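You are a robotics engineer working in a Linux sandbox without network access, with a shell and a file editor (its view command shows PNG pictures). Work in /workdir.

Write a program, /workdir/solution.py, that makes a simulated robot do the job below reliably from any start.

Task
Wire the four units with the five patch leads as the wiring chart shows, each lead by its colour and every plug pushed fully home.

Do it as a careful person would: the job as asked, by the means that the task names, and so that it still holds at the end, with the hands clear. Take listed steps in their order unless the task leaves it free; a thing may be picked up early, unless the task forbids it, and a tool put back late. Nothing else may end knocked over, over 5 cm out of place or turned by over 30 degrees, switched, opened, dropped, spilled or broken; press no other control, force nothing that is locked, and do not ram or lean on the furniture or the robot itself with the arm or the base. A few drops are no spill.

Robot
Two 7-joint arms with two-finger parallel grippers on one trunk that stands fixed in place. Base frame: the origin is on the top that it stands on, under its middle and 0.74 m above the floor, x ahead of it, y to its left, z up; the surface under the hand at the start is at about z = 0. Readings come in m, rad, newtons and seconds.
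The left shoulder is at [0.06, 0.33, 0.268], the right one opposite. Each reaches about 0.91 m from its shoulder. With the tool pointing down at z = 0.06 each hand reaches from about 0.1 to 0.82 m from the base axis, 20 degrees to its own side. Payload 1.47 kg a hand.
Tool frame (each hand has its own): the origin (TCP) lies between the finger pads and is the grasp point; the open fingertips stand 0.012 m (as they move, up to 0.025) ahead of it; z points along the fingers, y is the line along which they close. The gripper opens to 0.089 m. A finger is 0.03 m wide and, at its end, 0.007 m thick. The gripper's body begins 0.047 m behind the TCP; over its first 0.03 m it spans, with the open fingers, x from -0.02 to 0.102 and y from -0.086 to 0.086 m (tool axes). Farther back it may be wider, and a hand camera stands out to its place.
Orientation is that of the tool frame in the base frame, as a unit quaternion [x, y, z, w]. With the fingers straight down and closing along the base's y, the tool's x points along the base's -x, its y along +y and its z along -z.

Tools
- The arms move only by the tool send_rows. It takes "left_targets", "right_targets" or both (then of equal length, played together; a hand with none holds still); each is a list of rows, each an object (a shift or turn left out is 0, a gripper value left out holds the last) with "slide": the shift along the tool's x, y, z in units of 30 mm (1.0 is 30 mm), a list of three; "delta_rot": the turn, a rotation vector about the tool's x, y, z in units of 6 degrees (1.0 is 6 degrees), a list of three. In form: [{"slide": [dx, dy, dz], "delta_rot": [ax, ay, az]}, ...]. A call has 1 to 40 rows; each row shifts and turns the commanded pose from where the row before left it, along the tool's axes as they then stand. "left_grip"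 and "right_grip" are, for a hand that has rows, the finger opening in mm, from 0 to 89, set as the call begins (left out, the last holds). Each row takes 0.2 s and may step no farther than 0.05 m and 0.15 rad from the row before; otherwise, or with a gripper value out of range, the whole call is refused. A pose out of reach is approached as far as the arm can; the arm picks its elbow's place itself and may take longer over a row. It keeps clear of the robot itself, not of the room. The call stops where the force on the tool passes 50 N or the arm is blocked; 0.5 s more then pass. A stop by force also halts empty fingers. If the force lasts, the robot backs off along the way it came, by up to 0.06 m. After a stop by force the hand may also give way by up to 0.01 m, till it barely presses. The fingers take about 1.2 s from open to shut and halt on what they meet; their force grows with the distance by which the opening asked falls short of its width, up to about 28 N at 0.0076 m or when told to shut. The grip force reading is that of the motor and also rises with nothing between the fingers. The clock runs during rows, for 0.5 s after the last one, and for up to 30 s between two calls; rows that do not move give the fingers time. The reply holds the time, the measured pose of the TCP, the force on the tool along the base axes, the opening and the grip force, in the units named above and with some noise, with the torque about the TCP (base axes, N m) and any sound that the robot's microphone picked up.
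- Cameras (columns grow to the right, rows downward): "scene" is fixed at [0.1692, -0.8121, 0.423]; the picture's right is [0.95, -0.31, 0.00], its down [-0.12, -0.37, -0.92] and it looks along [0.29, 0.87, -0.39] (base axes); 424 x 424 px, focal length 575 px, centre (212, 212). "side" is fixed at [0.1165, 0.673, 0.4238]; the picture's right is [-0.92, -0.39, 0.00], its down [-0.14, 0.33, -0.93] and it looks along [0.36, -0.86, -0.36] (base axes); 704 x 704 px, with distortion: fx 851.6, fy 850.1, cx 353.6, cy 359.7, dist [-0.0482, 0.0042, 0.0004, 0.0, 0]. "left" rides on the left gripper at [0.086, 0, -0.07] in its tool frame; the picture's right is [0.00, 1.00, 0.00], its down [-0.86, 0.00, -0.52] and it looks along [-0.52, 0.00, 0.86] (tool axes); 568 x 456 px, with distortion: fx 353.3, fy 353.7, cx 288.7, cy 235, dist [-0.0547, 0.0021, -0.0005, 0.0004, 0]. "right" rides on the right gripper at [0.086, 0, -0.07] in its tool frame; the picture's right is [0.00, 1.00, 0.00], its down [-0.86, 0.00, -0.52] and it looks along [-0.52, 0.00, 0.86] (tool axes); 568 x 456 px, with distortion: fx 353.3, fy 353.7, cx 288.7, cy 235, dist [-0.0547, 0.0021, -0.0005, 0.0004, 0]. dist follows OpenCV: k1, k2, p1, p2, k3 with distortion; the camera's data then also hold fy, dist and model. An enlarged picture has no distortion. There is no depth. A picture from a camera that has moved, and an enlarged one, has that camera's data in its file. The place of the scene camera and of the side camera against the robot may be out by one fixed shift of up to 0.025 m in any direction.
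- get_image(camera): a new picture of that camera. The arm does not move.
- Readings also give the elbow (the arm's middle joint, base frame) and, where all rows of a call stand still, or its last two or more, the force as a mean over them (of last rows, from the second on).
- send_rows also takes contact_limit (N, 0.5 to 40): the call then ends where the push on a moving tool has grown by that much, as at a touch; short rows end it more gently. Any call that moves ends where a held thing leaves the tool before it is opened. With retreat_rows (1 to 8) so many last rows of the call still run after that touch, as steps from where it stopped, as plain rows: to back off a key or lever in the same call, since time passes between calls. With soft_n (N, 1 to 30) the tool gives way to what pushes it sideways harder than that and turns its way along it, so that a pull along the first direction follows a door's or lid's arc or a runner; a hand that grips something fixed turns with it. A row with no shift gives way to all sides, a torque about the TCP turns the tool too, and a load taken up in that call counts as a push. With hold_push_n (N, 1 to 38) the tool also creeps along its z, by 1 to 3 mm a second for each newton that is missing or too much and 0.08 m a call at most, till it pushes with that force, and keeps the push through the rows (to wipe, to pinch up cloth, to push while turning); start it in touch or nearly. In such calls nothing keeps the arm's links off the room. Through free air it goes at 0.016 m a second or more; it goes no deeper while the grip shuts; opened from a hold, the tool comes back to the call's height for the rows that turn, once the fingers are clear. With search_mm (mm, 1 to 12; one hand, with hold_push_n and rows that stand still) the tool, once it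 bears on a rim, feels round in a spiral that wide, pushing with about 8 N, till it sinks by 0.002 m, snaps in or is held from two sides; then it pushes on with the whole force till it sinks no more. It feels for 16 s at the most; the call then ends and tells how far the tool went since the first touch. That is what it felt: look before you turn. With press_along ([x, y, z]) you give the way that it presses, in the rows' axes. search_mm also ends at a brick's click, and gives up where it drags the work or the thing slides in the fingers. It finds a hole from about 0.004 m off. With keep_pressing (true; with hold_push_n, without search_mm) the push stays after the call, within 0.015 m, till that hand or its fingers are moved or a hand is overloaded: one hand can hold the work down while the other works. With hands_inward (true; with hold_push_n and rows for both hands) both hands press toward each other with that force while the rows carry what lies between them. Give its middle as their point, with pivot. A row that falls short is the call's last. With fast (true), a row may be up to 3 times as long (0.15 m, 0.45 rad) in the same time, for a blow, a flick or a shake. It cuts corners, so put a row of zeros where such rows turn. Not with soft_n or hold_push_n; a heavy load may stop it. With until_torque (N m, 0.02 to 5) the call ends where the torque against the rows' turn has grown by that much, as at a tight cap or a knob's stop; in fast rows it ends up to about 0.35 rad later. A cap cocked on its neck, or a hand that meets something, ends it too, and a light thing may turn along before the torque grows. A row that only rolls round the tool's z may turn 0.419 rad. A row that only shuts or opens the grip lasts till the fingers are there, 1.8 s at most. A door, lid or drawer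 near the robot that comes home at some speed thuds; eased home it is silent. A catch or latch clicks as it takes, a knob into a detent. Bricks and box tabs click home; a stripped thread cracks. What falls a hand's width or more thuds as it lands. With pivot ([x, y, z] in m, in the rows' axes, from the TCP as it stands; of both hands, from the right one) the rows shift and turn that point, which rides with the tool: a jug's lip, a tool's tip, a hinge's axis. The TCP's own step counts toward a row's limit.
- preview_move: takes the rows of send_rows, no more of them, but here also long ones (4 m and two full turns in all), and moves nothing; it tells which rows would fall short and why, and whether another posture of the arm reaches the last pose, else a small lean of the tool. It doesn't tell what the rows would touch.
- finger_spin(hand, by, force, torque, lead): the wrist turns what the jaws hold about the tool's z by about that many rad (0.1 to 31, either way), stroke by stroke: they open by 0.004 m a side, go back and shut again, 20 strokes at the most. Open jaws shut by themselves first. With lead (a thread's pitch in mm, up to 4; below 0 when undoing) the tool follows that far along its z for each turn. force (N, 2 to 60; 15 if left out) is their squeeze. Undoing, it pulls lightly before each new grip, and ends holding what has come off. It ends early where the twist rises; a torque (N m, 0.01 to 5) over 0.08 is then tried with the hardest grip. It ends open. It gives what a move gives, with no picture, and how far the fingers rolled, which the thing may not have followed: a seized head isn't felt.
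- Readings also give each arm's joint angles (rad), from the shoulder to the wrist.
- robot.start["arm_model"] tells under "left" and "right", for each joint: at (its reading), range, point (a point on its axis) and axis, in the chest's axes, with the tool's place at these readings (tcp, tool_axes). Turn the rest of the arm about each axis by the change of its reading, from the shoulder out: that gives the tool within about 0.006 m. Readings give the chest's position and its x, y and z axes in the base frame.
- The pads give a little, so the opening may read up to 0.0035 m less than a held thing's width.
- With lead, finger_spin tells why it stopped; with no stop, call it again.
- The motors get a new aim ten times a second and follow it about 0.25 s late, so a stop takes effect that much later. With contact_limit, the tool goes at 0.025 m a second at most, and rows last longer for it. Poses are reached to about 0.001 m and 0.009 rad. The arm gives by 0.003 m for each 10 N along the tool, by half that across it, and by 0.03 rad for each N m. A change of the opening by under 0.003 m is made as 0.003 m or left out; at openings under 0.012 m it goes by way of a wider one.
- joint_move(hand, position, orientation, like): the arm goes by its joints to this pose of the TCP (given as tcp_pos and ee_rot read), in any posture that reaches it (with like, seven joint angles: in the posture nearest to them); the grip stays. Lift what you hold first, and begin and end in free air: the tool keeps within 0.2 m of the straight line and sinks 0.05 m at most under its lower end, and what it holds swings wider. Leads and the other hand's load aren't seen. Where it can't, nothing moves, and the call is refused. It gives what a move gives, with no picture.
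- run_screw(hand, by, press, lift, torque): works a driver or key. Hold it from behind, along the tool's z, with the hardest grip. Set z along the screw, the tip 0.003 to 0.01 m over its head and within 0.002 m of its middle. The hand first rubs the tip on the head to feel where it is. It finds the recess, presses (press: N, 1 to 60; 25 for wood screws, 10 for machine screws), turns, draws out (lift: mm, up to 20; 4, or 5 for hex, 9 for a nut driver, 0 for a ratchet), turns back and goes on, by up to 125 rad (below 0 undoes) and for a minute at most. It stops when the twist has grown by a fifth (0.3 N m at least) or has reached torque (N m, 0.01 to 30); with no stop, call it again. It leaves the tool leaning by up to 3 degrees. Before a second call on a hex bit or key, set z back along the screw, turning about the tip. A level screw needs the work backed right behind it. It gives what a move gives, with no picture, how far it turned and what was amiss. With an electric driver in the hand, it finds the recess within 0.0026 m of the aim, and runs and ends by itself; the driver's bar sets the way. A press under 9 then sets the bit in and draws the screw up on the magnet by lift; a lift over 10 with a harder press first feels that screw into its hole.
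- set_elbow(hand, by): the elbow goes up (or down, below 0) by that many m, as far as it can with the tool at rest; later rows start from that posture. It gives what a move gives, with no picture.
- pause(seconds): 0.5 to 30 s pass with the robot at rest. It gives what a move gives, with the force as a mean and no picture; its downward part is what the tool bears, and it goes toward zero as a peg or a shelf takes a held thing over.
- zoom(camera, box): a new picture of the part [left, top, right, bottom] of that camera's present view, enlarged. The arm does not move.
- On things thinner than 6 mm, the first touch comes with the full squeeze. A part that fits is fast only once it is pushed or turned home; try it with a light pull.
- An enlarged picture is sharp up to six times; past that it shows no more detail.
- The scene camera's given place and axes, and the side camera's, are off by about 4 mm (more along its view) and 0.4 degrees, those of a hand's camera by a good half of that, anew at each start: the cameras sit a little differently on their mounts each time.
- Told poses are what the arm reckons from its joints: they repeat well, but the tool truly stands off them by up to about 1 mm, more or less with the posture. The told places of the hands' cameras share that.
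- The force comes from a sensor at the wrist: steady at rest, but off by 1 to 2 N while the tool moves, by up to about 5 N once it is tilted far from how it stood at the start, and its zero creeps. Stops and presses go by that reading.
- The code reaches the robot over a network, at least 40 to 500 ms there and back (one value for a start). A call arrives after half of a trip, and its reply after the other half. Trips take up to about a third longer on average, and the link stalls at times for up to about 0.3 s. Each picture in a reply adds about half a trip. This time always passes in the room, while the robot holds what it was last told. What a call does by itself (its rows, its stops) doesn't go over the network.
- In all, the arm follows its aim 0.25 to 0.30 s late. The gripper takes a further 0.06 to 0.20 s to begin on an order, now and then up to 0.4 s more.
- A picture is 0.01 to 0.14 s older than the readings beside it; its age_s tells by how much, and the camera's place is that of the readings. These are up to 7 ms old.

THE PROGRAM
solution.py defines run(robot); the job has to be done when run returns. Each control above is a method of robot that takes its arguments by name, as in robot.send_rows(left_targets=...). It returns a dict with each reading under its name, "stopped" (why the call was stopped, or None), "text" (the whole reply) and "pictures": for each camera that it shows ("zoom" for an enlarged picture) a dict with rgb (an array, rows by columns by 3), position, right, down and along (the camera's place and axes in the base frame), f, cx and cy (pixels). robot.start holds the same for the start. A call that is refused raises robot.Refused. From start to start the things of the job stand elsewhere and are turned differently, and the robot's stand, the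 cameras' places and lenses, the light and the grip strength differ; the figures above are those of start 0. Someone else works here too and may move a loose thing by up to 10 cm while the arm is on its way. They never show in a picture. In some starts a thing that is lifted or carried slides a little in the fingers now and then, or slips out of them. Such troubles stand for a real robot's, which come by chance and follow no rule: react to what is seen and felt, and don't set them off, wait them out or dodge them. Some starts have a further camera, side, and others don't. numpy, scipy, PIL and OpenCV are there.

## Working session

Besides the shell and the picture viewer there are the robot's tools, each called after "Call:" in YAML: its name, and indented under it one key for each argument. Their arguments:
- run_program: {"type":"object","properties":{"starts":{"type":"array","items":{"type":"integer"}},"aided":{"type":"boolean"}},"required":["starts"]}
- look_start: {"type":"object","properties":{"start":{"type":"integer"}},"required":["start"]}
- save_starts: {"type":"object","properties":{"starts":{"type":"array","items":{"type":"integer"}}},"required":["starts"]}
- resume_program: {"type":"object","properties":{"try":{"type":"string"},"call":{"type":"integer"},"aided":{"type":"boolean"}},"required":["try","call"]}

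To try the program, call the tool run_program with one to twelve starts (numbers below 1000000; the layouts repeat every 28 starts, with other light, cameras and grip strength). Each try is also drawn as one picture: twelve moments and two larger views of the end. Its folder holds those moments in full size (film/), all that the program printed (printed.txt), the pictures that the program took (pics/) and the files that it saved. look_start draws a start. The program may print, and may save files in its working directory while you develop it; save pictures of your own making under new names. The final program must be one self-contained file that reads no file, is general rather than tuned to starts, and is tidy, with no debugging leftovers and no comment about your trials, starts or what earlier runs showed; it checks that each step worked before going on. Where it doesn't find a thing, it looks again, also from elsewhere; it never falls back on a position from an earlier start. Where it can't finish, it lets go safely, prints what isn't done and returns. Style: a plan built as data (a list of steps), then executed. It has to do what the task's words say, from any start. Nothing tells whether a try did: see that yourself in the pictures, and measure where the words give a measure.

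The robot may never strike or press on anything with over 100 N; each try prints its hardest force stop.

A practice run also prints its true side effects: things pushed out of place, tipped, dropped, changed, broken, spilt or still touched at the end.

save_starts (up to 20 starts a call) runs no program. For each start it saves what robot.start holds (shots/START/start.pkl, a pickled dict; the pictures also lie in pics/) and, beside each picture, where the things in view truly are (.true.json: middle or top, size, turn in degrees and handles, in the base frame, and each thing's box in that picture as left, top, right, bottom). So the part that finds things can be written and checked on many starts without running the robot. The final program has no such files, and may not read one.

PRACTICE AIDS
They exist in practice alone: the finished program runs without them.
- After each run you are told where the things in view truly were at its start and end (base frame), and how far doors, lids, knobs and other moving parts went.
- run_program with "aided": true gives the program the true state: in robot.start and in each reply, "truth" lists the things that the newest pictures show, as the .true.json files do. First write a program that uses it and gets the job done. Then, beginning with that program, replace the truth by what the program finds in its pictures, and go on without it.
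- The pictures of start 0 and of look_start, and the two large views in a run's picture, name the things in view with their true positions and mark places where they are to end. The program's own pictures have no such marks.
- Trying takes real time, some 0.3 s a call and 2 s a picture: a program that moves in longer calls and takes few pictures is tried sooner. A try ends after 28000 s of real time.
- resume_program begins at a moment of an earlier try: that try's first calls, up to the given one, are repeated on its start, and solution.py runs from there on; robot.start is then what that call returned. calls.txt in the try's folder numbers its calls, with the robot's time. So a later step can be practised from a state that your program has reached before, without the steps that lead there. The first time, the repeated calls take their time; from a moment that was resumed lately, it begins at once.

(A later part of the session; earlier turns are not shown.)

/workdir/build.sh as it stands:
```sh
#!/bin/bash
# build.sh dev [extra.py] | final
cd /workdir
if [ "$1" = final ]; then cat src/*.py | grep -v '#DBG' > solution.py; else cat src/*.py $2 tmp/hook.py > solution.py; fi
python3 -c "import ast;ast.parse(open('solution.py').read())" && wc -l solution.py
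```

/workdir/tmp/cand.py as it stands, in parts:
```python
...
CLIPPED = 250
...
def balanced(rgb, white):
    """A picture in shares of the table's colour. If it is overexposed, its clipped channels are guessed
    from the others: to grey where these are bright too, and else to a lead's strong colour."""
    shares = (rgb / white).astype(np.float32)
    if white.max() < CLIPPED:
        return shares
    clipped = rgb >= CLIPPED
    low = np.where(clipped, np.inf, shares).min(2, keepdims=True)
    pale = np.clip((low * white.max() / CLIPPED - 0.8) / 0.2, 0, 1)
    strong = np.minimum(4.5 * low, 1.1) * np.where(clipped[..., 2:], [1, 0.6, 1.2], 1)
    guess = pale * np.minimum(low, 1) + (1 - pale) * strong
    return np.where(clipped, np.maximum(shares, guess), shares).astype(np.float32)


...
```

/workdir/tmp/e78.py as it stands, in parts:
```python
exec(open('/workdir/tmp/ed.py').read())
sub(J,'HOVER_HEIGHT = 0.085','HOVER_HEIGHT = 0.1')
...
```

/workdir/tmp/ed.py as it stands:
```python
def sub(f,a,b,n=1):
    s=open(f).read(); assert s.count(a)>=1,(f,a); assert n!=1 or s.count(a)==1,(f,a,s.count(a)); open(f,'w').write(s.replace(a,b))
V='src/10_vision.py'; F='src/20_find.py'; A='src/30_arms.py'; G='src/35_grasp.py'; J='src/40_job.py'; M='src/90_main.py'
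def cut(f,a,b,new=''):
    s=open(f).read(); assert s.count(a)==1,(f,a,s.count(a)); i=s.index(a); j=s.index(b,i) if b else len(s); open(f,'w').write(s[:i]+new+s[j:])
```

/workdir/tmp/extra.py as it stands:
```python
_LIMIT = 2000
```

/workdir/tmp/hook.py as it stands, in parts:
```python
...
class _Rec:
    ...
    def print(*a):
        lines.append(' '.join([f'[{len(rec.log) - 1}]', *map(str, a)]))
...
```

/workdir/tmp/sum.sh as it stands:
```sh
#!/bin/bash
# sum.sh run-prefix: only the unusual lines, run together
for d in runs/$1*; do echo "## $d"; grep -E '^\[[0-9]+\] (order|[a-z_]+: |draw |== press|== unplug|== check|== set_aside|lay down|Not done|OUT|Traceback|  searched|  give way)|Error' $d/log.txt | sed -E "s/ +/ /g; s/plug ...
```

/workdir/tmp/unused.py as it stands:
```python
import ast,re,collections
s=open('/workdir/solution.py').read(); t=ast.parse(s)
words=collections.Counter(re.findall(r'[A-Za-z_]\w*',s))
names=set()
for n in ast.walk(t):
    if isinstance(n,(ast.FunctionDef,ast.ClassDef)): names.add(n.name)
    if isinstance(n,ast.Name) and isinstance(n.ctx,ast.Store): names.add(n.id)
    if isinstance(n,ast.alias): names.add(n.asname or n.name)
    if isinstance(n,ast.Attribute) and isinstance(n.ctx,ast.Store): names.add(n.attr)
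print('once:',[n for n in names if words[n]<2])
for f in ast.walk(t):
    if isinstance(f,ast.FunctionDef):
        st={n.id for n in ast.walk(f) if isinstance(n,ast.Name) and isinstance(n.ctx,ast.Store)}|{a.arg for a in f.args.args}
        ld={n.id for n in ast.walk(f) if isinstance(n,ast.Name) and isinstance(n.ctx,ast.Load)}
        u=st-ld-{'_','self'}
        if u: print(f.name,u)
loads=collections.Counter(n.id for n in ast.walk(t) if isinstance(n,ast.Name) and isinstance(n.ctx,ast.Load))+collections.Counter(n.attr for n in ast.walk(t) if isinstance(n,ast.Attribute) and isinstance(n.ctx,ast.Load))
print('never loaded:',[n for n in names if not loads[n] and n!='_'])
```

View /workdir/tmp/a.png

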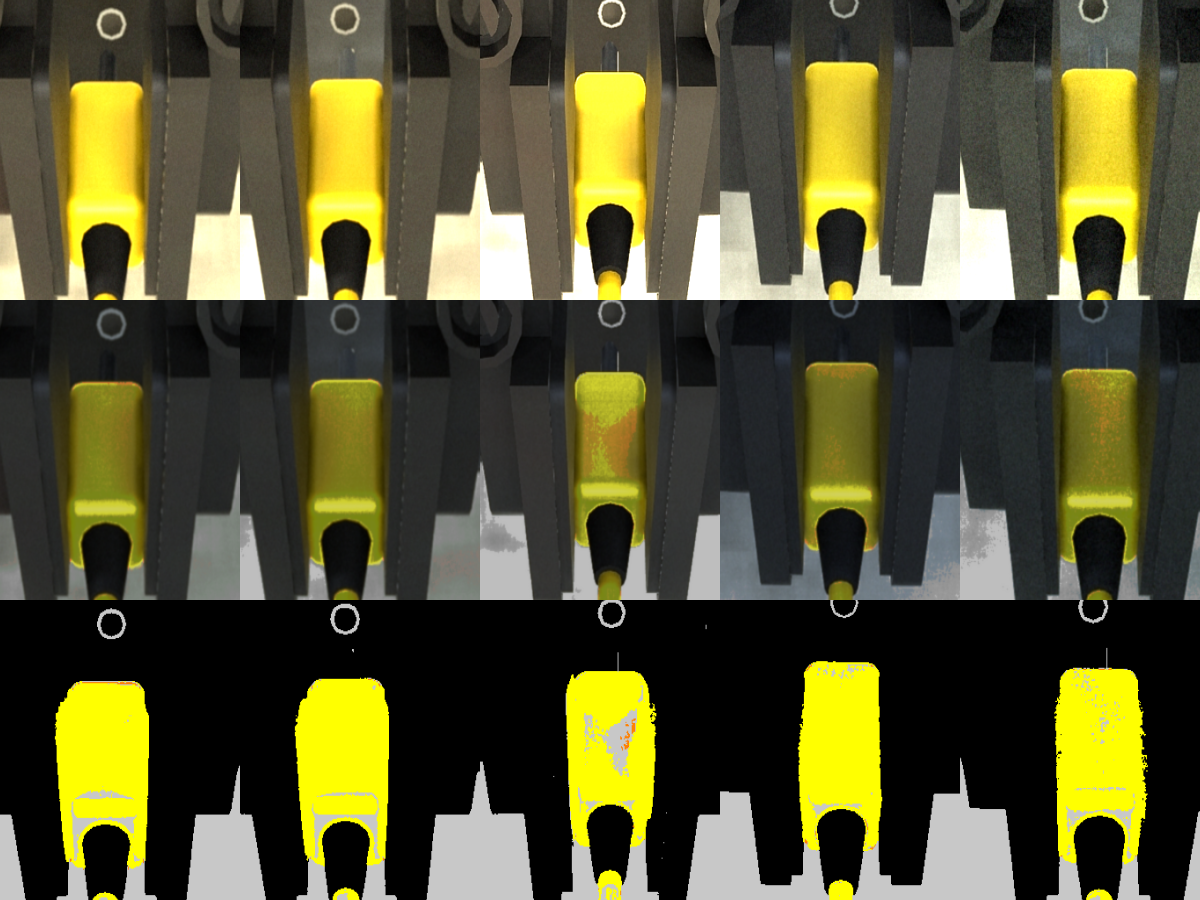

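```bash
cd /workdir; cat > tmp/e.py <<'E'
exec(open('tmp/ed.py').read())
sub(V,'''    pale = np.clip((low * white.max() / CLIPPED - 0.8) / 0.2, 0, 1)
    strong = np.minimum(4.5 * low, 1.1) * np.where(clipped[..., 2:], [1, 0.6, 1.2], 1)
''','''    least = (clipped * shares).max(2, keepdims=True)
    pale = np.clip((low * white.max() / CLIPPED - 0.8) / 0.2, 0, 1)
    strong = np.clip(4.5 * low, least, 1.1) * np.where(clipped[..., 2:], [1, 0.6, 1.2], 1)
''')
E
python3 tmp/e.py; ./build.sh final; cp solution.py tmp/cand.py; cp tmp/final_v10.py solution.py; python3 tmp/ov2.py 2>&1 | grep -v -i warn | cut -c1-200; python3 tmp/ov.py 26 2>&1 | tail -7
```

```text
1610 solution.py
(300, 'blue') 10 failed 0 mean [ 0.1 -0.   0.1] max [0.4 0.3 0.6]
(300, 'green') 11 failed 0 mean [ 0. -0.  0.] max [0.  0.  0.1]
(300, 'orange') 10 failed 2 mean [ 0. -0.  0.] max [0.3 0.2 0.3]
(300, 'red') 10 failed 0 mean [-0. -0. -0.] max [0.1 0.1 0.1]
(300, 'yellow') 10 failed 1 mean [ 0. -0.  0.] max [0.2 0.2 0.4]
(440, 'blue') 10 failed 0 mean [-0.1  0.  -0.1] max [0.2 0.2 0.3]
(440, 'green') 11 failed 0 mean [-0.  0. -0.] max [0.1 0.1 0.3]
(440, 'orange') 10 failed 8 mean [-0.1  0.  -0. ] max [0.1 0.  0. ]
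(440, 'red') 10 failed 0 mean [-0.  0. -0.] max [0.2 0.1 0.3]
(440, 'yellow') 10 failed 1 mean [-0.   0.  -0.1] max [0.2 0.2 0.2]
Counter({(440, 'the orange plug lies oddly in the fingers'): 8, (300, 'the orange plug lies oddly in the fingers'): 2, (300, 'the yellow plug lies oddly in the fingers'): 1, (440, 'the yellow plug lie
440
[[98  0  0  0  0  0  2]
 [ 0 57 20  0  0  0 23]
 [ 0  2 84  0  0  0 13]
 [ 0  0  0 92  0  0  8]
 [ 0  0  0  0 98  0  2]
 [ 0  0  0  3  0 91  6]] [ 4.  2.  3. 10.  3.  0.]
```

```bash
cd /workdir; cat > tmp/extra2.py <<'E'
_LIMIT = 1600
_run0 = run
def run(robot):
    global _GAIN
    k = int(round(robot.start['left_tcp_pos'][0] * 1e4)) % 6
    _GAIN = [{"left": 440}, {"right": 440}, {"left": 440}, {"left": 310}, {"right": 340}, {"left": 380}][k]
    try: _run0(robot)
    finally: print('simulated', _GAIN)
E
./build.sh dev tmp/extra2.py
```

```text
1681 solution.py
```

Call:
run_program:
  starts: [388,393,394,400,401,403,404,405]

```text
start 388: the program ran to its end; ended at 854 s after 320 calls; force stops 0; side effects: none; picture: runs/040_start388/film.png
truly, at the start (base frame, m): orange patch lead middle [0.3, 0.073, 0.003]; orange patch plug middle [0.418, 0.091, 0.007], turned -97.0 degrees; orange patch plug middle [0.409, 0.026, 0.007], turned -97.0 degrees; green patch lead middle [0.222, -0.236, 0.003]; green patch plug middle [0.308, -0.155, 0.007], turned -61.0 degrees; green patch plug middle [0.34, -0.213, 0.007], turned -63.0 degrees; yellow patch lead middle [0.281, 0.166, 0.003]; yellow patch plug middle [0.374, 0.24, 0.007], turned -68.0 degrees; yellow patch plug middle [0.399, 0.179, 0.007], turned -68.0 degrees; blue patch lead middle [0.27, -0.319, 0.003]; blue patch plug middle [0.385,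 -0.283, 0.007], turned -89.0 degrees; blue patch plug middle [0.384, -0.349, 0.007], turned -90.0 degrees; red patch lead middle [0.213, -0.032, 0.003]; red patch plug middle [0.324, 0.012, 0.007], turned -84.0 degrees; red patch plug middle [0.33, -0.054, 0.007], turned -84.0 degrees; small parts carton middle [0.575, 0.258, 0.045], turned -88.0 degrees
truly, at the end (base frame, m): orange patch lead middle [0.339, 0.142, 0.017]; orange patch plug middle [0.45, 0.178, 0.036], turned -90.0 degrees; orange patch plug middle [0.45, 0.108, 0.036], turned -90.0 degrees; green patch lead middle [0.34, 0.011, 0.015]; green patch plug middle [0.45, 0.064, 0.036], turned -90.0 degrees; green patch plug middle [0.45, -0.044, 0.036], turned -90.0 degrees; yellow patch lead middle [0.35, -0.087, 0.021]; yellow patch plug middle [0.45, 0.02, 0.036], turned -90.0 degrees; yellow patch plug middle [0.451, -0.196, 0.036], turned -90.0 degrees; blue patch lead middle [0.343, -0.165, 0.016]; blue patch plug middle [0.451, -0.088, 0.036], turned -90.0 degrees; blue patch plug middle [0.451, -0.24, 0.036], turned -90.0 degrees; red patch lead middle [0.349, -0.215, 0.026]; red patch plug middle [0.451, -0.284, 0.036], turned 92.0 degrees; red patch plug middle [0.451, -0.132, 0.036], turned -90.0 degrees; brass thumb nut middle [0.297, 0.379, 0.009], turned -90.0 degrees
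[320] simulated {'left': 440}
[320] real 1183 cpu 30 pictures 89

start 393: the program ran to its end; ended at 887 s after 340 calls; force stops 0; side effects: none; picture: runs/040_start393/film.png
truly, at the start (base frame, m): orange patch lead middle [0.303, 0.066, 0.003]; orange patch plug middle [0.414, 0.109, 0.007], turned -85.0 degrees; orange patch plug middle [0.42, 0.044, 0.007], turned -84.0 degrees; green patch lead middle [0.306, -0.158, 0.004]; green patch plug middle [0.419, -0.122, 0.007], turned -89.0 degrees; green patch plug middle [0.42, -0.188, 0.007], turned -89.0 degrees; yellow patch lead middle [0.389, 0.222, 0.005]; yellow patch plug middle [0.476, 0.288, 0.007], turned -57.0 degrees; yellow patch plug middle [0.512, 0.233, 0.007], turned -57.0 degrees; blue patch lead middle [0.211, -0.178, 0.003]; blue patch plug middle [0.329, -0.165, 0.007], turned -100.0 degrees; blue patch plug middle [0.318, -0.23, 0.007], turned -100.0 degrees; red patch lead middle [0.226, 0.055, 0.004]; red patch plug middle [0.35, 0.048, 0.007], turned -105.0 degrees; red patch plug middle [0.319, -0.007, 0.007], turned -104.0 degrees; wiring chart middle [0.645, -0.016, 0.148], turned -92.0 degrees
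truly, at the end (base frame, m): orange patch lead middle [0.34, 0.149, 0.016]; orange patch plug middle [0.45, 0.178, 0.036], turned -90.0 degrees; orange patch plug middle [0.45, 0.108, 0.036], turned -90.0 degrees; green patch lead middle [0.341, 0.008, 0.015]; green patch plug middle [0.45, 0.064, 0.036], turned -90.0 degrees; green patch plug middle [0.45, -0.044, 0.036], turned -90.0 degrees; yellow patch lead middle [0.352, -0.077, 0.021]; yellow patch plug middle [0.45, 0.02, 0.036], turned -90.0 degrees; yellow patch plug middle [0.45, -0.196, 0.036], turned -90.0 degrees; blue patch lead middle [0.343, -0.166, 0.016]; blue patch plug middle [0.45, -0.088, 0.036], turned -90.0 degrees; blue patch plug middle [0.451, -0.24, 0.036], turned -90.0 degrees; red patch lead middle [0.343, -0.208, 0.017]; red patch plug middle [0.45, -0.132, 0.036], turned -90.0 degrees; red patch plug middle [0.451, -0.284, 0.036], turned -90.0 degrees; brass thumb nut middle [0.297, 0.379, 0.009], turned -90.0 degrees
[340] simulated {'left': 310}
[340] real 1290 cpu 32 pictures 93

start 394: the program ran to its end; ended at 1602 s after 598 calls; force stops 0; side effects: none; picture: runs/040_start394/film.png
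truly, at the start (base frame, m): orange patch lead middle [0.27, 0.086, 0.003]; orange patch plug middle [0.388, 0.104, 0.007], turned -97.0 degrees; orange patch plug middle [0.379, 0.038, 0.007], turned -97.0 degrees; green patch lead middle [0.257, -0.233, 0.003]; green patch plug middle [0.347, -0.154, 0.007], turned -66.0 degrees; green patch plug middle [0.374, -0.214, 0.007], turned -67.0 degrees; yellow patch lead middle [0.376, 0.305, 0.003]; yellow patch plug middle [0.498, 0.302, 0.007], turned -113.0 degrees; yellow patch plug middle [0.472, 0.242, 0.007], turned -113.0 degrees; blue patch lead middle [0.292, -0.288, 0.005]; blue patch plug middle [0.41, -0.293, 0.007], turned -108.0 degrees; blue patch plug middle [0.391, -0.356, 0.007], turned -108.0 degrees; red patch lead middle [0.319, -0.164, 0.004]; red patch plug middle [0.419, -0.099, 0.007], turned -73.0 degrees; red patch plug middle [0.437, -0.162, 0.007], turned -73.0 degrees; small parts carton middle [0.575, 0.258, 0.045], turned -88.0 degrees
truly, at the end (base frame, m): orange patch lead middle [0.339, 0.136, 0.016]; orange patch plug middle [0.45, 0.178, 0.036], turned -90.0 degrees; orange patch plug middle [0.45, 0.108, 0.036], turned -90.0 degrees; green patch lead middle [0.34, 0.007, 0.016]; green patch plug middle [0.45, 0.064, 0.036], turned -90.0 degrees; green patch plug middle [0.45, -0.044, 0.036], turned -90.0 degrees; yellow patch lead middle [0.352, -0.091, 0.017]; yellow patch plug middle [0.45, 0.02, 0.036], turned -90.0 degrees; yellow patch plug middle [0.451, -0.196, 0.036], turned -90.0 degrees; blue patch lead middle [0.343, -0.166, 0.018]; blue patch plug middle [0.45, -0.088, 0.036], turned -90.0 degrees; blue patch plug middle [0.45, -0.24, 0.036], turned -90.0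 degrees; red patch lead middle [0.343, -0.209, 0.016]; red patch plug middle [0.45, -0.132, 0.036], turned -90.0 degrees; red patch plug middle [0.451, -0.284, 0.036], turned -90.0 degrees; wiring chart middle [0.644, -0.024, 0.148], turned -88.0 degrees
[598] OUT OF TIME
[598] real 2067 cpu 45 pictures 141

start 400: the program ran to its end; ended at 1031 s after 367 calls; force stops 0; side effects: none; picture: runs/040_start400/film.png
truly, at the start (base frame, m): orange patch lead middle [0.299, 0.07, 0.003]; orange patch plug middle [0.417, 0.088, 0.007], turned -97.0 degrees; orange patch plug middle [0.408, 0.022, 0.007], turned -97.0 degrees; green patch lead middle [0.235, -0.222, 0.003]; green patch plug middle [0.325, -0.144, 0.007], turned -66.0 degrees; green patch plug middle [0.352, -0.204, 0.007], turned -66.0 degrees; yellow patch lead middle [0.267, 0.272, 0.003]; yellow patch plug middle [0.386, 0.27, 0.007], turned -107.0 degrees; yellow patch plug middle [0.366, 0.207, 0.007], turned -107.0 degrees; blue patch lead middle [0.222, -0.355, 0.003]; blue patch plug middle [0.314, -0.279, 0.007], turned -67.0 degrees; blue patch plug middle [0.34, -0.34, 0.007], turned -67.0 degrees; red patch lead middle [0.221, -0.023, 0.003]; red patch plug middle [0.339, -0.004, 0.007], turned -97.0 degrees; red patch plug middle [0.331, -0.069, 0.007], turned -97.0 degrees; wiring chart middle [0.639, -0.061, 0.148], turned -89.0 degrees
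truly, at the end (base frame, m): orange patch lead middle [0.339, 0.137, 0.016]; orange patch plug middle [0.45, 0.178, 0.036], turned -90.0 degrees; orange patch plug middle [0.45, 0.108, 0.036], turned -90.0 degrees; green patch lead middle [0.34, 0.005, 0.016]; green patch plug middle [0.45, 0.064, 0.036], turned -89.0 degrees; green patch plug middle [0.45, -0.044, 0.036], turned -90.0 degrees; yellow patch lead middle [0.351, -0.089, 0.017]; yellow patch plug middle [0.45, 0.02, 0.036], turned -90.0 degrees; yellow patch plug middle [0.451, -0.196, 0.036], turned -90.0 degrees; blue patch lead middle [0.358, -0.165, 0.021]; blue patch plug middle [0.451, -0.24, 0.036], turned -90.0 degrees; blue patch plug middle [0.451, -0.088, 0.036], turned -90.0 degrees; red patch lead middle [0.343, -0.207, 0.014]; red patch plug middle [0.451, -0.132, 0.036], turned -90.0 degrees; red patch plug middle [0.451, -0.284, 0.036], turned -90.0 degrees; brass thumb nut middle [0.297, 0.379, 0.009], turned -90.0 degrees
[367] simulated {'left': 380}
[367] real 1394 cpu 34 pictures 102

start 401: the program ran to its end; ended at 939 s after 380 calls; force stops 0; side effects: none; picture: runs/040_start401/film.png
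truly, at the start (base frame, m): orange patch lead middle [0.285, 0.024, 0.003]; orange patch plug middle [0.368, 0.108, 0.007], turned -61.0 degrees; orange patch plug middle [0.401, 0.051, 0.007], turned -61.0 degrees; green patch lead middle [0.174, -0.08, 0.003]; green patch plug middle [0.285, -0.039, 0.007], turned -86.0 degrees; green patch plug middle [0.29, -0.105, 0.007], turned -86.0 degrees; yellow patch lead middle [0.273, 0.185, 0.003]; yellow patch plug middle [0.385, 0.225, 0.007], turned -86.0 degrees; yellow patch plug middle [0.389, 0.159, 0.007], turned -86.0 degrees; blue patch lead middle [0.222, -0.292, 0.003]; blue patch plug middle [0.33, -0.242, 0.007], turned -81.0 degrees; blue patch plug middle [0.34, -0.308, 0.007], turned -81.0 degrees; red patch lead middle [0.257, -0.115, 0.004]; red patch plug middle [0.356, -0.048, 0.007], turned -72.0 degrees; red patch plug middle [0.376, -0.111, 0.007], turned -73.0 degrees; wiring chart middle [0.64, -0.038, 0.148], turned -90.0 degrees
truly, at the end (base frame, m): orange patch lead middle [0.339, 0.132, 0.019]; orange patch plug middle [0.45, 0.178, 0.036], turned -95.0 degrees; orange patch plug middle [0.45, 0.108, 0.036], turned -90.0 degrees; green patch lead middle [0.34, 0.011, 0.015]; green patch plug middle [0.45, 0.064, 0.036], turned -90.0 degrees; green patch plug middle [0.45, -0.044, 0.036], turned -90.0 degrees; yellow patch lead middle [0.35, -0.086, 0.019]; yellow patch plug middle [0.45, 0.02, 0.036], turned -90.0 degrees; yellow patch plug middle [0.451, -0.196, 0.036], turned -90.0 degrees; blue patch lead middle [0.343, -0.166, 0.016]; blue patch plug middle [0.45, -0.088, 0.036], turned -90.0 degrees; blue patch plug middle [0.451, -0.24, 0.036], turned -90.0 degrees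; red patch lead middle [0.343, -0.209, 0.018]; red patch plug middle [0.451, -0.132, 0.036], turned -90.0 degrees; red patch plug middle [0.451, -0.284, 0.036], turned -90.0 degrees; brass thumb nut middle [0.297, 0.379, 0.009], turned -90.0 degrees
[380] simulated {'left': 380}
[380] real 1352 cpu 41 pictures 106

start 403: the program ran to its end; ended at 778 s after 330 calls; force stops 0; side effects: none; picture: runs/040_start403/film.png
truly, at the start (base frame, m): orange patch lead middle [0.278, 0.049, 0.003]; orange patch plug middle [0.387, 0.096, 0.007], turned -83.0 degrees; orange patch plug middle [0.395, 0.031, 0.007], turned -83.0 degrees; green patch lead middle [0.312, -0.219, 0.003]; green patch plug middle [0.402, -0.142, 0.007], turned -65.0 degrees; green patch plug middle [0.429, -0.202, 0.007], turned -65.0 degrees; yellow patch lead middle [0.306, 0.214, 0.003]; yellow patch plug middle [0.403, 0.283, 0.007], turned -71.0 degrees; yellow patch plug middle [0.425, 0.22, 0.007], turned -71.0 degrees; blue patch lead middle [0.207, -0.18, 0.004]; blue patch plug middle [0.325, -0.162, 0.007], turned -97.0 degrees; blue patch plug middle [0.315, -0.228, 0.007], turned -97.0 degrees; red patch lead middle [0.235, -0.071, 0.003]; red patch plug middle [0.327, 0.004, 0.007], turned -67.0 degrees; red patch plug middle [0.353, -0.056, 0.007], turned -67.0 degrees; wiring chart middle [0.644, -0.042, 0.148], turned -89.0 degrees
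truly, at the end (base frame, m): orange patch lead middle [0.339, 0.148, 0.016]; orange patch plug middle [0.45, 0.178, 0.036], turned -90.0 degrees; orange patch plug middle [0.45, 0.108, 0.036], turned -90.0 degrees; green patch lead middle [0.34, 0.007, 0.015]; green patch plug middle [0.45, 0.064, 0.036], turned -90.0 degrees; green patch plug middle [0.45, -0.044, 0.036], turned -90.0 degrees; yellow patch lead middle [0.35, -0.087, 0.019]; yellow patch plug middle [0.45, 0.02, 0.036], turned -90.0 degrees; yellow patch plug middle [0.451, -0.196, 0.036], turned -91.0 degrees; blue patch lead middle [0.343, -0.167, 0.016]; blue patch plug middle [0.45, -0.088, 0.036], turned -90.0 degrees; blue patch plug middle [0.451, -0.24, 0.036], turned -90.0 degrees; red patch lead middle [0.343, -0.207, 0.017]; red patch plug middle [0.451, -0.132, 0.036], turned -90.0 degrees; red patch plug middle [0.451, -0.284, 0.036], turned -90.0 degrees; brass thumb nut middle [0.297, 0.379, 0.009], turned -90.0 degrees
[330] simulated {'right': 440}
[330] real 1106 cpu 32 pictures 91

start 404: the program ran to its end; ended at 973 s after 358 calls; force stops 0; side effects: none; picture: runs/040_start404/film.png
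truly, at the start (base frame, m): orange patch lead middle [0.3, 0.114, 0.004]; orange patch plug middle [0.433, 0.106, 0.007], turned -105.0 degrees; orange patch plug middle [0.373, 0.029, 0.007], turned -113.0 degrees; green patch lead middle [0.29, -0.162, 0.004]; green patch plug middle [0.402, -0.12, 0.007], turned -82.0 degrees; green patch plug middle [0.406, -0.176, 0.007], turned -82.0 degrees; yellow patch lead middle [0.322, 0.246, 0.003]; yellow patch plug middle [0.439, 0.227, 0.007], turned -116.0 degrees; yellow patch plug middle [0.411, 0.167, 0.007], turned -116.0 degrees; blue patch lead middle [0.32, -0.242, 0.003]; blue patch plug middle [0.438, -0.262, 0.007], turned -115.0 degrees; blue patch plug middle [0.408, -0.322, 0.007], turned -117.0 degrees; red patch lead middle [0.233, 0.051, 0.003]; red patch plug middle [0.35, 0.069, 0.007], turned -102.0 degrees; red patch plug middle [0.342, 0.0, 0.007], turned -98.0 degrees; wiring chart middle [0.647, -0.05, 0.148], turned -90.0 degrees
truly, at the end (base frame, m): orange patch lead middle [0.339, 0.144, 0.017]; orange patch plug middle [0.45, 0.178, 0.036], turned -90.0 degrees; orange patch plug middle [0.45, 0.108, 0.036], turned -90.0 degrees; green patch lead middle [0.34, 0.008, 0.015]; green patch plug middle [0.45, 0.064, 0.036], turned -99.0 degrees; green patch plug middle [0.451, -0.044, 0.036], turned -90.0 degrees; yellow patch lead middle [0.35, -0.088, 0.019]; yellow patch plug middle [0.45, 0.02, 0.036], turned -90.0 degrees; yellow patch plug middle [0.45, -0.196, 0.036], turned -90.0 degrees; blue patch lead middle [0.343, -0.165, 0.015]; blue patch plug middle [0.45, -0.088, 0.036], turned -90.0 degrees; blue patch plug middle [0.45, -0.24, 0.036], turned -90.0 degrees;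 red patch lead middle [0.343, -0.207, 0.018]; red patch plug middle [0.451, -0.132, 0.036], turned -90.0 degrees; red patch plug middle [0.451, -0.284, 0.036], turned -90.0 degrees; brass thumb nut middle [0.297, 0.379, 0.009], turned -90.0 degrees
[358] simulated {'left': 310}
[358] real 1284 cpu 34 pictures 92

start 405: the program ran to its end; ended at 787 s after 345 calls; force stops 0; side effects: none; picture: runs/040_start405/film.png
truly, at the start (base frame, m): orange patch lead middle [0.317, 0.021, 0.003]; orange patch plug middle [0.402, 0.104, 0.007], turned -61.0 degrees; orange patch plug middle [0.433, 0.046, 0.007], turned -61.0 degrees; green patch lead middle [0.155, -0.125, 0.003]; green patch plug middle [0.25, -0.054, 0.007], turned -69.0 degrees; green patch plug middle [0.273, -0.116, 0.007], turned -69.0 degrees; yellow patch lead middle [0.212, 0.192, 0.003]; yellow patch plug middle [0.329, 0.214, 0.007], turned -96.0 degrees; yellow patch plug middle [0.322, 0.148, 0.007], turned -96.0 degrees; blue patch lead middle [0.314, -0.348, 0.003]; blue patch plug middle [0.404, -0.272, 0.007], turned -66.0 degrees; blue patch plug middle [0.431, -0.332, 0.007], turned -66.0 degrees; red patch lead middle [0.273, -0.03, 0.007]; red patch plug middle [0.391, -0.025, 0.007], turned -105.0 degrees; red patch plug middle [0.374, -0.089, 0.007], turned -105.0 degrees; wiring chart middle [0.642, -0.046, 0.148], turned -91.0 degrees
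truly, at the end (base frame, m): orange patch lead middle [0.339, 0.147, 0.016]; orange patch plug middle [0.45, 0.178, 0.036], turned -90.0 degrees; orange patch plug middle [0.45, 0.108, 0.036], turned -90.0 degrees; green patch lead middle [0.345, 0.007, 0.028]; green patch plug middle [0.45, -0.044, 0.036], turned -90.0 degrees; green patch plug middle [0.45, 0.064, 0.036], turned 79.0 degrees; yellow patch lead middle [0.351, -0.088, 0.018]; yellow patch plug middle [0.45, 0.02, 0.036], turned -90.0 degrees; yellow patch plug middle [0.451, -0.196, 0.036], turned -90.0 degrees; blue patch lead middle [0.343, -0.165, 0.015]; blue patch plug middle [0.45, -0.088, 0.036], turned -90.0 degrees; blue patch plug middle [0.45, -0.24, 0.036], turned -90.0 degrees; red patch lead middle [0.343, -0.207, 0.02]; red patch plug middle [0.45, -0.132, 0.036], turned -90.0 degrees; red patch plug middle [0.451, -0.284, 0.036], turned -90.0 degrees; brass thumb nut middle [0.297, 0.379, 0.009], turned -90.0 degrees
[345] simulated {'left': 440}
[345] real 1175 cpu 33 pictures 90
```

```bash
cd /workdir; cp -r src tmp/src_v11; tmp/sum.sh 040 90 | sed 's/\[[0-9]*\] == press_home 1 [0-9.]*; //g' | cut -c1-1100; grep -E "socket|check|== " runs/040_start394/log.txt | sed -n '20,200p' | grep -n -i -A3 -E "check|unplug|press" | cut -c1-110 | tail -48
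```

```text
## runs/040_start388
[26] read_chart: chart cannot be read; [26] give way [-3.3 1.4 -0,]; [44] order orange green blue red yellow 0.9 over [] crossed ['yo', 'rg']; [297] == check 1 815.1; 
## runs/040_start393
[38] order blue red green yellow orange 1.5 over ['ro', 'yo', 'gb'] crossed ['gb', 'gr', '; [108] red plug has shifted too far in fingers; [252] searched 10.6; [317] == check 1 856.2; 
## runs/040_start394
[38] order red orange green yellow blue 1.0 over ['rg', 'bg'] crossed ['gr', 'br']; [117] searched 9.3; [164] searched 9.9; [179] orange plug does not go home; [194] searched 9.2; [210] orange plug does not go home; [225] searched 10.2; [246] == unplug 1 1 630.5; [273] searched 9.4; [398] searched 9.9; [427] green plug has shifted too far in fingers; [442] searched 10.1; [555] blue plug has shifted too far in fingers; [578] == check 1 1574.0; [598] OUT OF TIME; 
## runs/040_start400
[38] order red orange green yellow blue 0.7 over ['yo'] crossed ['gr']; [125] == unplug 1 1 337.7; [261] searched 9.3; [344] == check 1 990.7; 
## runs/040_start401
[38] order orange blue red green yellow 0.8 over ['rg'] crossed ['yo', 'rb']; [72] == unplug 1 1 161.5; [358] == check 1 910.2; 
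## runs/040_start403
[26] read_chart: chart cannot be read; [26] give way [-0.4 1.9 0,]; [44] order orange blue red green yellow 1.0 over ['bg'] crossed ['gb', 'gr']; [306] == check 1 742.0; 
## runs/040_start404
[38] order orange green blue red yellow 1.0 over ['or', 'gb'] crossed ['yo', 'rg']; [183] searched 10.6; [293] searched 9.7; [336] == check 1 938.1; 
## runs/040_start405
[38] order blue red yellow orange green 0.6 over ['ro', 'rg'] crossed ['rb', 'oy']; [277] searched 9.5; [323] == check 1 762.9; 
2:[246] == unplug 1 1 630.5
3-[255] == plug_in orange 6 660.1
4-[290] == plug_in orange 7 784.0
5-[321]   socket 1 [ 1.3 -1.3  0.1] [0.93, 0.59, 0.57]
6:[321] == press_home  1 879.0
7-[336]   socket 1 [ 1.3 -1.1  0.1] [0.93, 0.93, 0.59]
8-[336] == plug_in orange 8 903.7
9-[363]   socket 0 [ 1. -0. -0.] [0.7, 0.7, 0.51]
10:[363] == press_home  1 965.2
11-[376]   socket 0 [ 1.1 -0.5 -0. ] [0.7, 0.67, 0.48]
12-[376] == plug_in orange 9 987.2
13-[376] == plug_in green 1 987.2
--
30:[578] == check  1 1574.0
31-[580]   socket 0 [ 1.5 -0.5 -0. ] [0.7, 0.7, 0.46]
32:[580]   check 0 right 0.36
33-[582]   socket 1 [ 1.2 -1.   0.1] [0.93, 0.97, 0.57]
34:[582]   check 1 right -0.15
35-[584]   socket 2 [ 0.9 -1.1 -0.1] [0.97, 1.0, 0.43]
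36:[584]   check 2 right 0.02
37-[586]   socket 4 [ 0.2 -0.8 -0.1] [1.0, 1.0, 0.56]
38:[586]   check 4 right -0.12
39-[588]   socket 5 [ 0.2 -0.7 -0. ] [1.0, 1.0, 0.62]
40:[588]   check 5 right -0.05
41-[590]   socket 6 [-0.  -0.9 -0.1] [1.0, 1.0, 0.57]
42:[590]   check 6 right -0.03
43-[592]   socket 7 [-0.5 -0.5  0.1] [1.0, 1.0, 0.5]
44:[592]   check 7 right -0.15
45-[594]   socket 8 [-0.8 -0.4 -0.1] [1.0, 1.0, 0.68]
46:[594]   check 8 right -0.23
47-[596]   socket 9 [-0.9 -0.  -0. ] [1.0, 1.0, 0.64]
48:[596]   check 9 right -0.24
```

```bash
cd /workdir; for s in 400 401; do grep -B9 -m1 "== unplug" runs/040_start$s/log.txt | grep -v leant | cut -c1-170; echo; done; sed -n '/^\[15[0-9]\]/,/^\[247\]/p' runs/040_start394/log.txt | grep -E "aim|entered|searched|pushed|plug_in|loose" | cut -c1-125 | head -30
```

```text
[103]   clearance 3.5 tilt -2.0
[105]   entered 4.8 [-9.2 -0.3  0.1] [-3.4 -1.9  0. ] 
[106]   pushed 21 left -1.3 [-1.2 -0.6 -0.2] snap stopped in row 15 
[117]   socket 1 [0.9 0.4 0.1] [0.93, 0.93, 0.62]
[117] == plug_in orange 2 326.3
[121] loose o(200 164 7 108) y(364 207 7 -19)(383 271 6 -18) g(321 -145 6 22)(349 -205 6 25) b(311 -280 6 25)(337 -341 7 22)
[125] loose o(201 165 6 109) y(363 208 7 -18)(383 271 6 -18) g(321 -145 6 22)(349 -205 6 25) b(311 -280 6 25)(337 -341 7 22)
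[125] == unplug 1 1 337.7

[53]   clearance 6.4 tilt 0.0
[55]   entered 3.9 [-10.1  -0.   -0.3] [-2.7  0.3 -1.7] 
[56]   pushed 21 left -1.3 [-1.5  0.5 -0.6] snap stopped in row 16 
[64]   socket 1 [-0.2  0.1 -0. ] [1.0, 1.0, 0.63]
[64] == plug_in orange 2 151.8
[68] loose r(372 -112 7 18)(351 -50 6 17) o(196 160 8 112) y(382 224 7 2)(386 159 7 3) g(281 -40 6 1)(285 -106 6 2) b(335 -309 6 8)(325 -243 7 9)
[72] loose r(351 -50 6 14)(370 -112 7 16) o(195 160 8 111) y(380 224 7 3)(386 159 7 3) g(282 -41 5 3)(285 -106 6 2) b(335 -309 6 8)(325 -243 7 9)
[72] == unplug 1 1 161.5

[150] loose o(209 168 6 106) y(469 244 7 -20)(493 304 7 -19) g(347 -156 6 19)(371 -215 7 24) b(408 -291 5 -18)(388 -356 7 -18
[154] loose o(210 167 6 105) y(469 244 7 -20)(493 304 7 -19) g(347 -156 6 19)(371 -215 7 24) b(408 -291 5 -18)(388 -356 7 -18
[161] aim [-6.1  0.  20. ] pitch -0.6 ring [ 1.2 -0.3  0. ] 0.32
[163]   entered 1.5 [-12.5   0.7   0.1] [-0.6  0.4 -0.2] stopped in row 7 (
[164]   searched 9.9 [-4.1  0.4  1.2] [-0.7  0.   0.4] stopped in row 3 (right hand): it sank and bears again, or is held fro
[165]   pushed 21 left 3.9 [-1.4 -0.2 -0.4] None stopped in row 10 
[166]   pushed 26 left 3.7 [-2.9 -0.4  0.3] None stopped in row 11 
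[167]   pushed 31 left 3.2 [-0.7 -0.3 -0.4] None stopped in row 12 
[179] plug_in: the orange plug does not go home
[180] == plug_in orange 3 459.0
[184] loose o(341 193 8 39) y(494 305 7 -21)(469 244 7 -20) g(347 -156 6 19)(371 -215 7 24) b(408 -291 5 -18)(388 -356 7 -18)
[191] aim [-6.5  0.  20.3] pitch -1.0 ring [1.3 0.  0. ] 0.3
[193]   entered 2.1 [-11.9   0.3   0.1] [ 0.  -0.2  0. ] stopped in row 7 (
[194]   searched 9.2 [-4.8  0.2  1.1] [-0.4  0.   0.4] stopped in row 3 (right hand): it sank and bears again, or is held fro
[195]   pushed 21 left 4.3 [-1.3 -0.3 -0.2] None stopped in row 10 
[196]   pushed 26 left 4.3 [-2.6 -0.3  0.1] None stopped in row 12 
[197]   pushed 31 left 3.5 [-1.5 -0.5  0.2] None stopped in row 12 
[210] plug_in: the orange plug does not go home
[211] == plug_in orange 4 542.3
[215] loose o(338 214 8 37) y(494 305 7 -20)(470 244 7 -21) g(347 -156 6 19)(371 -215 7 24) b(408 -291 5 -18)(388 -356 7 -18)
[222] aim [-6.8 -0.  19.8] pitch -0.6 ring [1.1 0.  0. ] 0.35
[224]   entered 2.5 [-11.5   0.2   0.1] [-0.1 -0.9  1. ] stopped in row 7 (
[225]   searched 10.2 [-3.8  0.1  1.4] [-0.3 -0.5  0.2] stopped in row 3 (right hand): it sank and bears again, or is held fr
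[226]   pushed 21 left 3.7 [-1.6 -0.5  0.4] None stopped in row 10 
[227]   pushed 26 left 3.6 [-1.  -1.1  0. ] None stopped in row 11 
[228]   pushed 31 left 2.8 [-0.7 -0.5 -1. ] None stopped in row 13 
[241] plug_in: the orange plug does not go home
[242] == plug_in orange 5 626.1
[246] loose o(347 173 9 32) y(469 244 7 -20)(494 305 7 -20) g(347 -156 6 19)(371 -215 7 24) b(408 -291 5 -18)(388 -356 7 -18)
[255] == plug_in orange 6 660.1
```

```bash
cd /workdir && ./build.sh final && python3 tmp/unused.py; wc -l solution.py; awk 'length>120' solution.py | wc -l; grep -n "DBG\|open(\|pickle\|truth" solution.py | head; cp solution.py tmp/final_v11.py; python3 -c "import ast;ast.parse(open('solution.py').read())"
```

```text
1610 solution.py
once: ['__matmul__']
find_leads {'step'}
retire {'step'}
never loaded: ['unplug', '__matmul__', '__init__', 'find_leads', 'check', 'press_home', 'find_units', 'read_chart', 'retire', 'plug_in']
1610 solution.py
0
```

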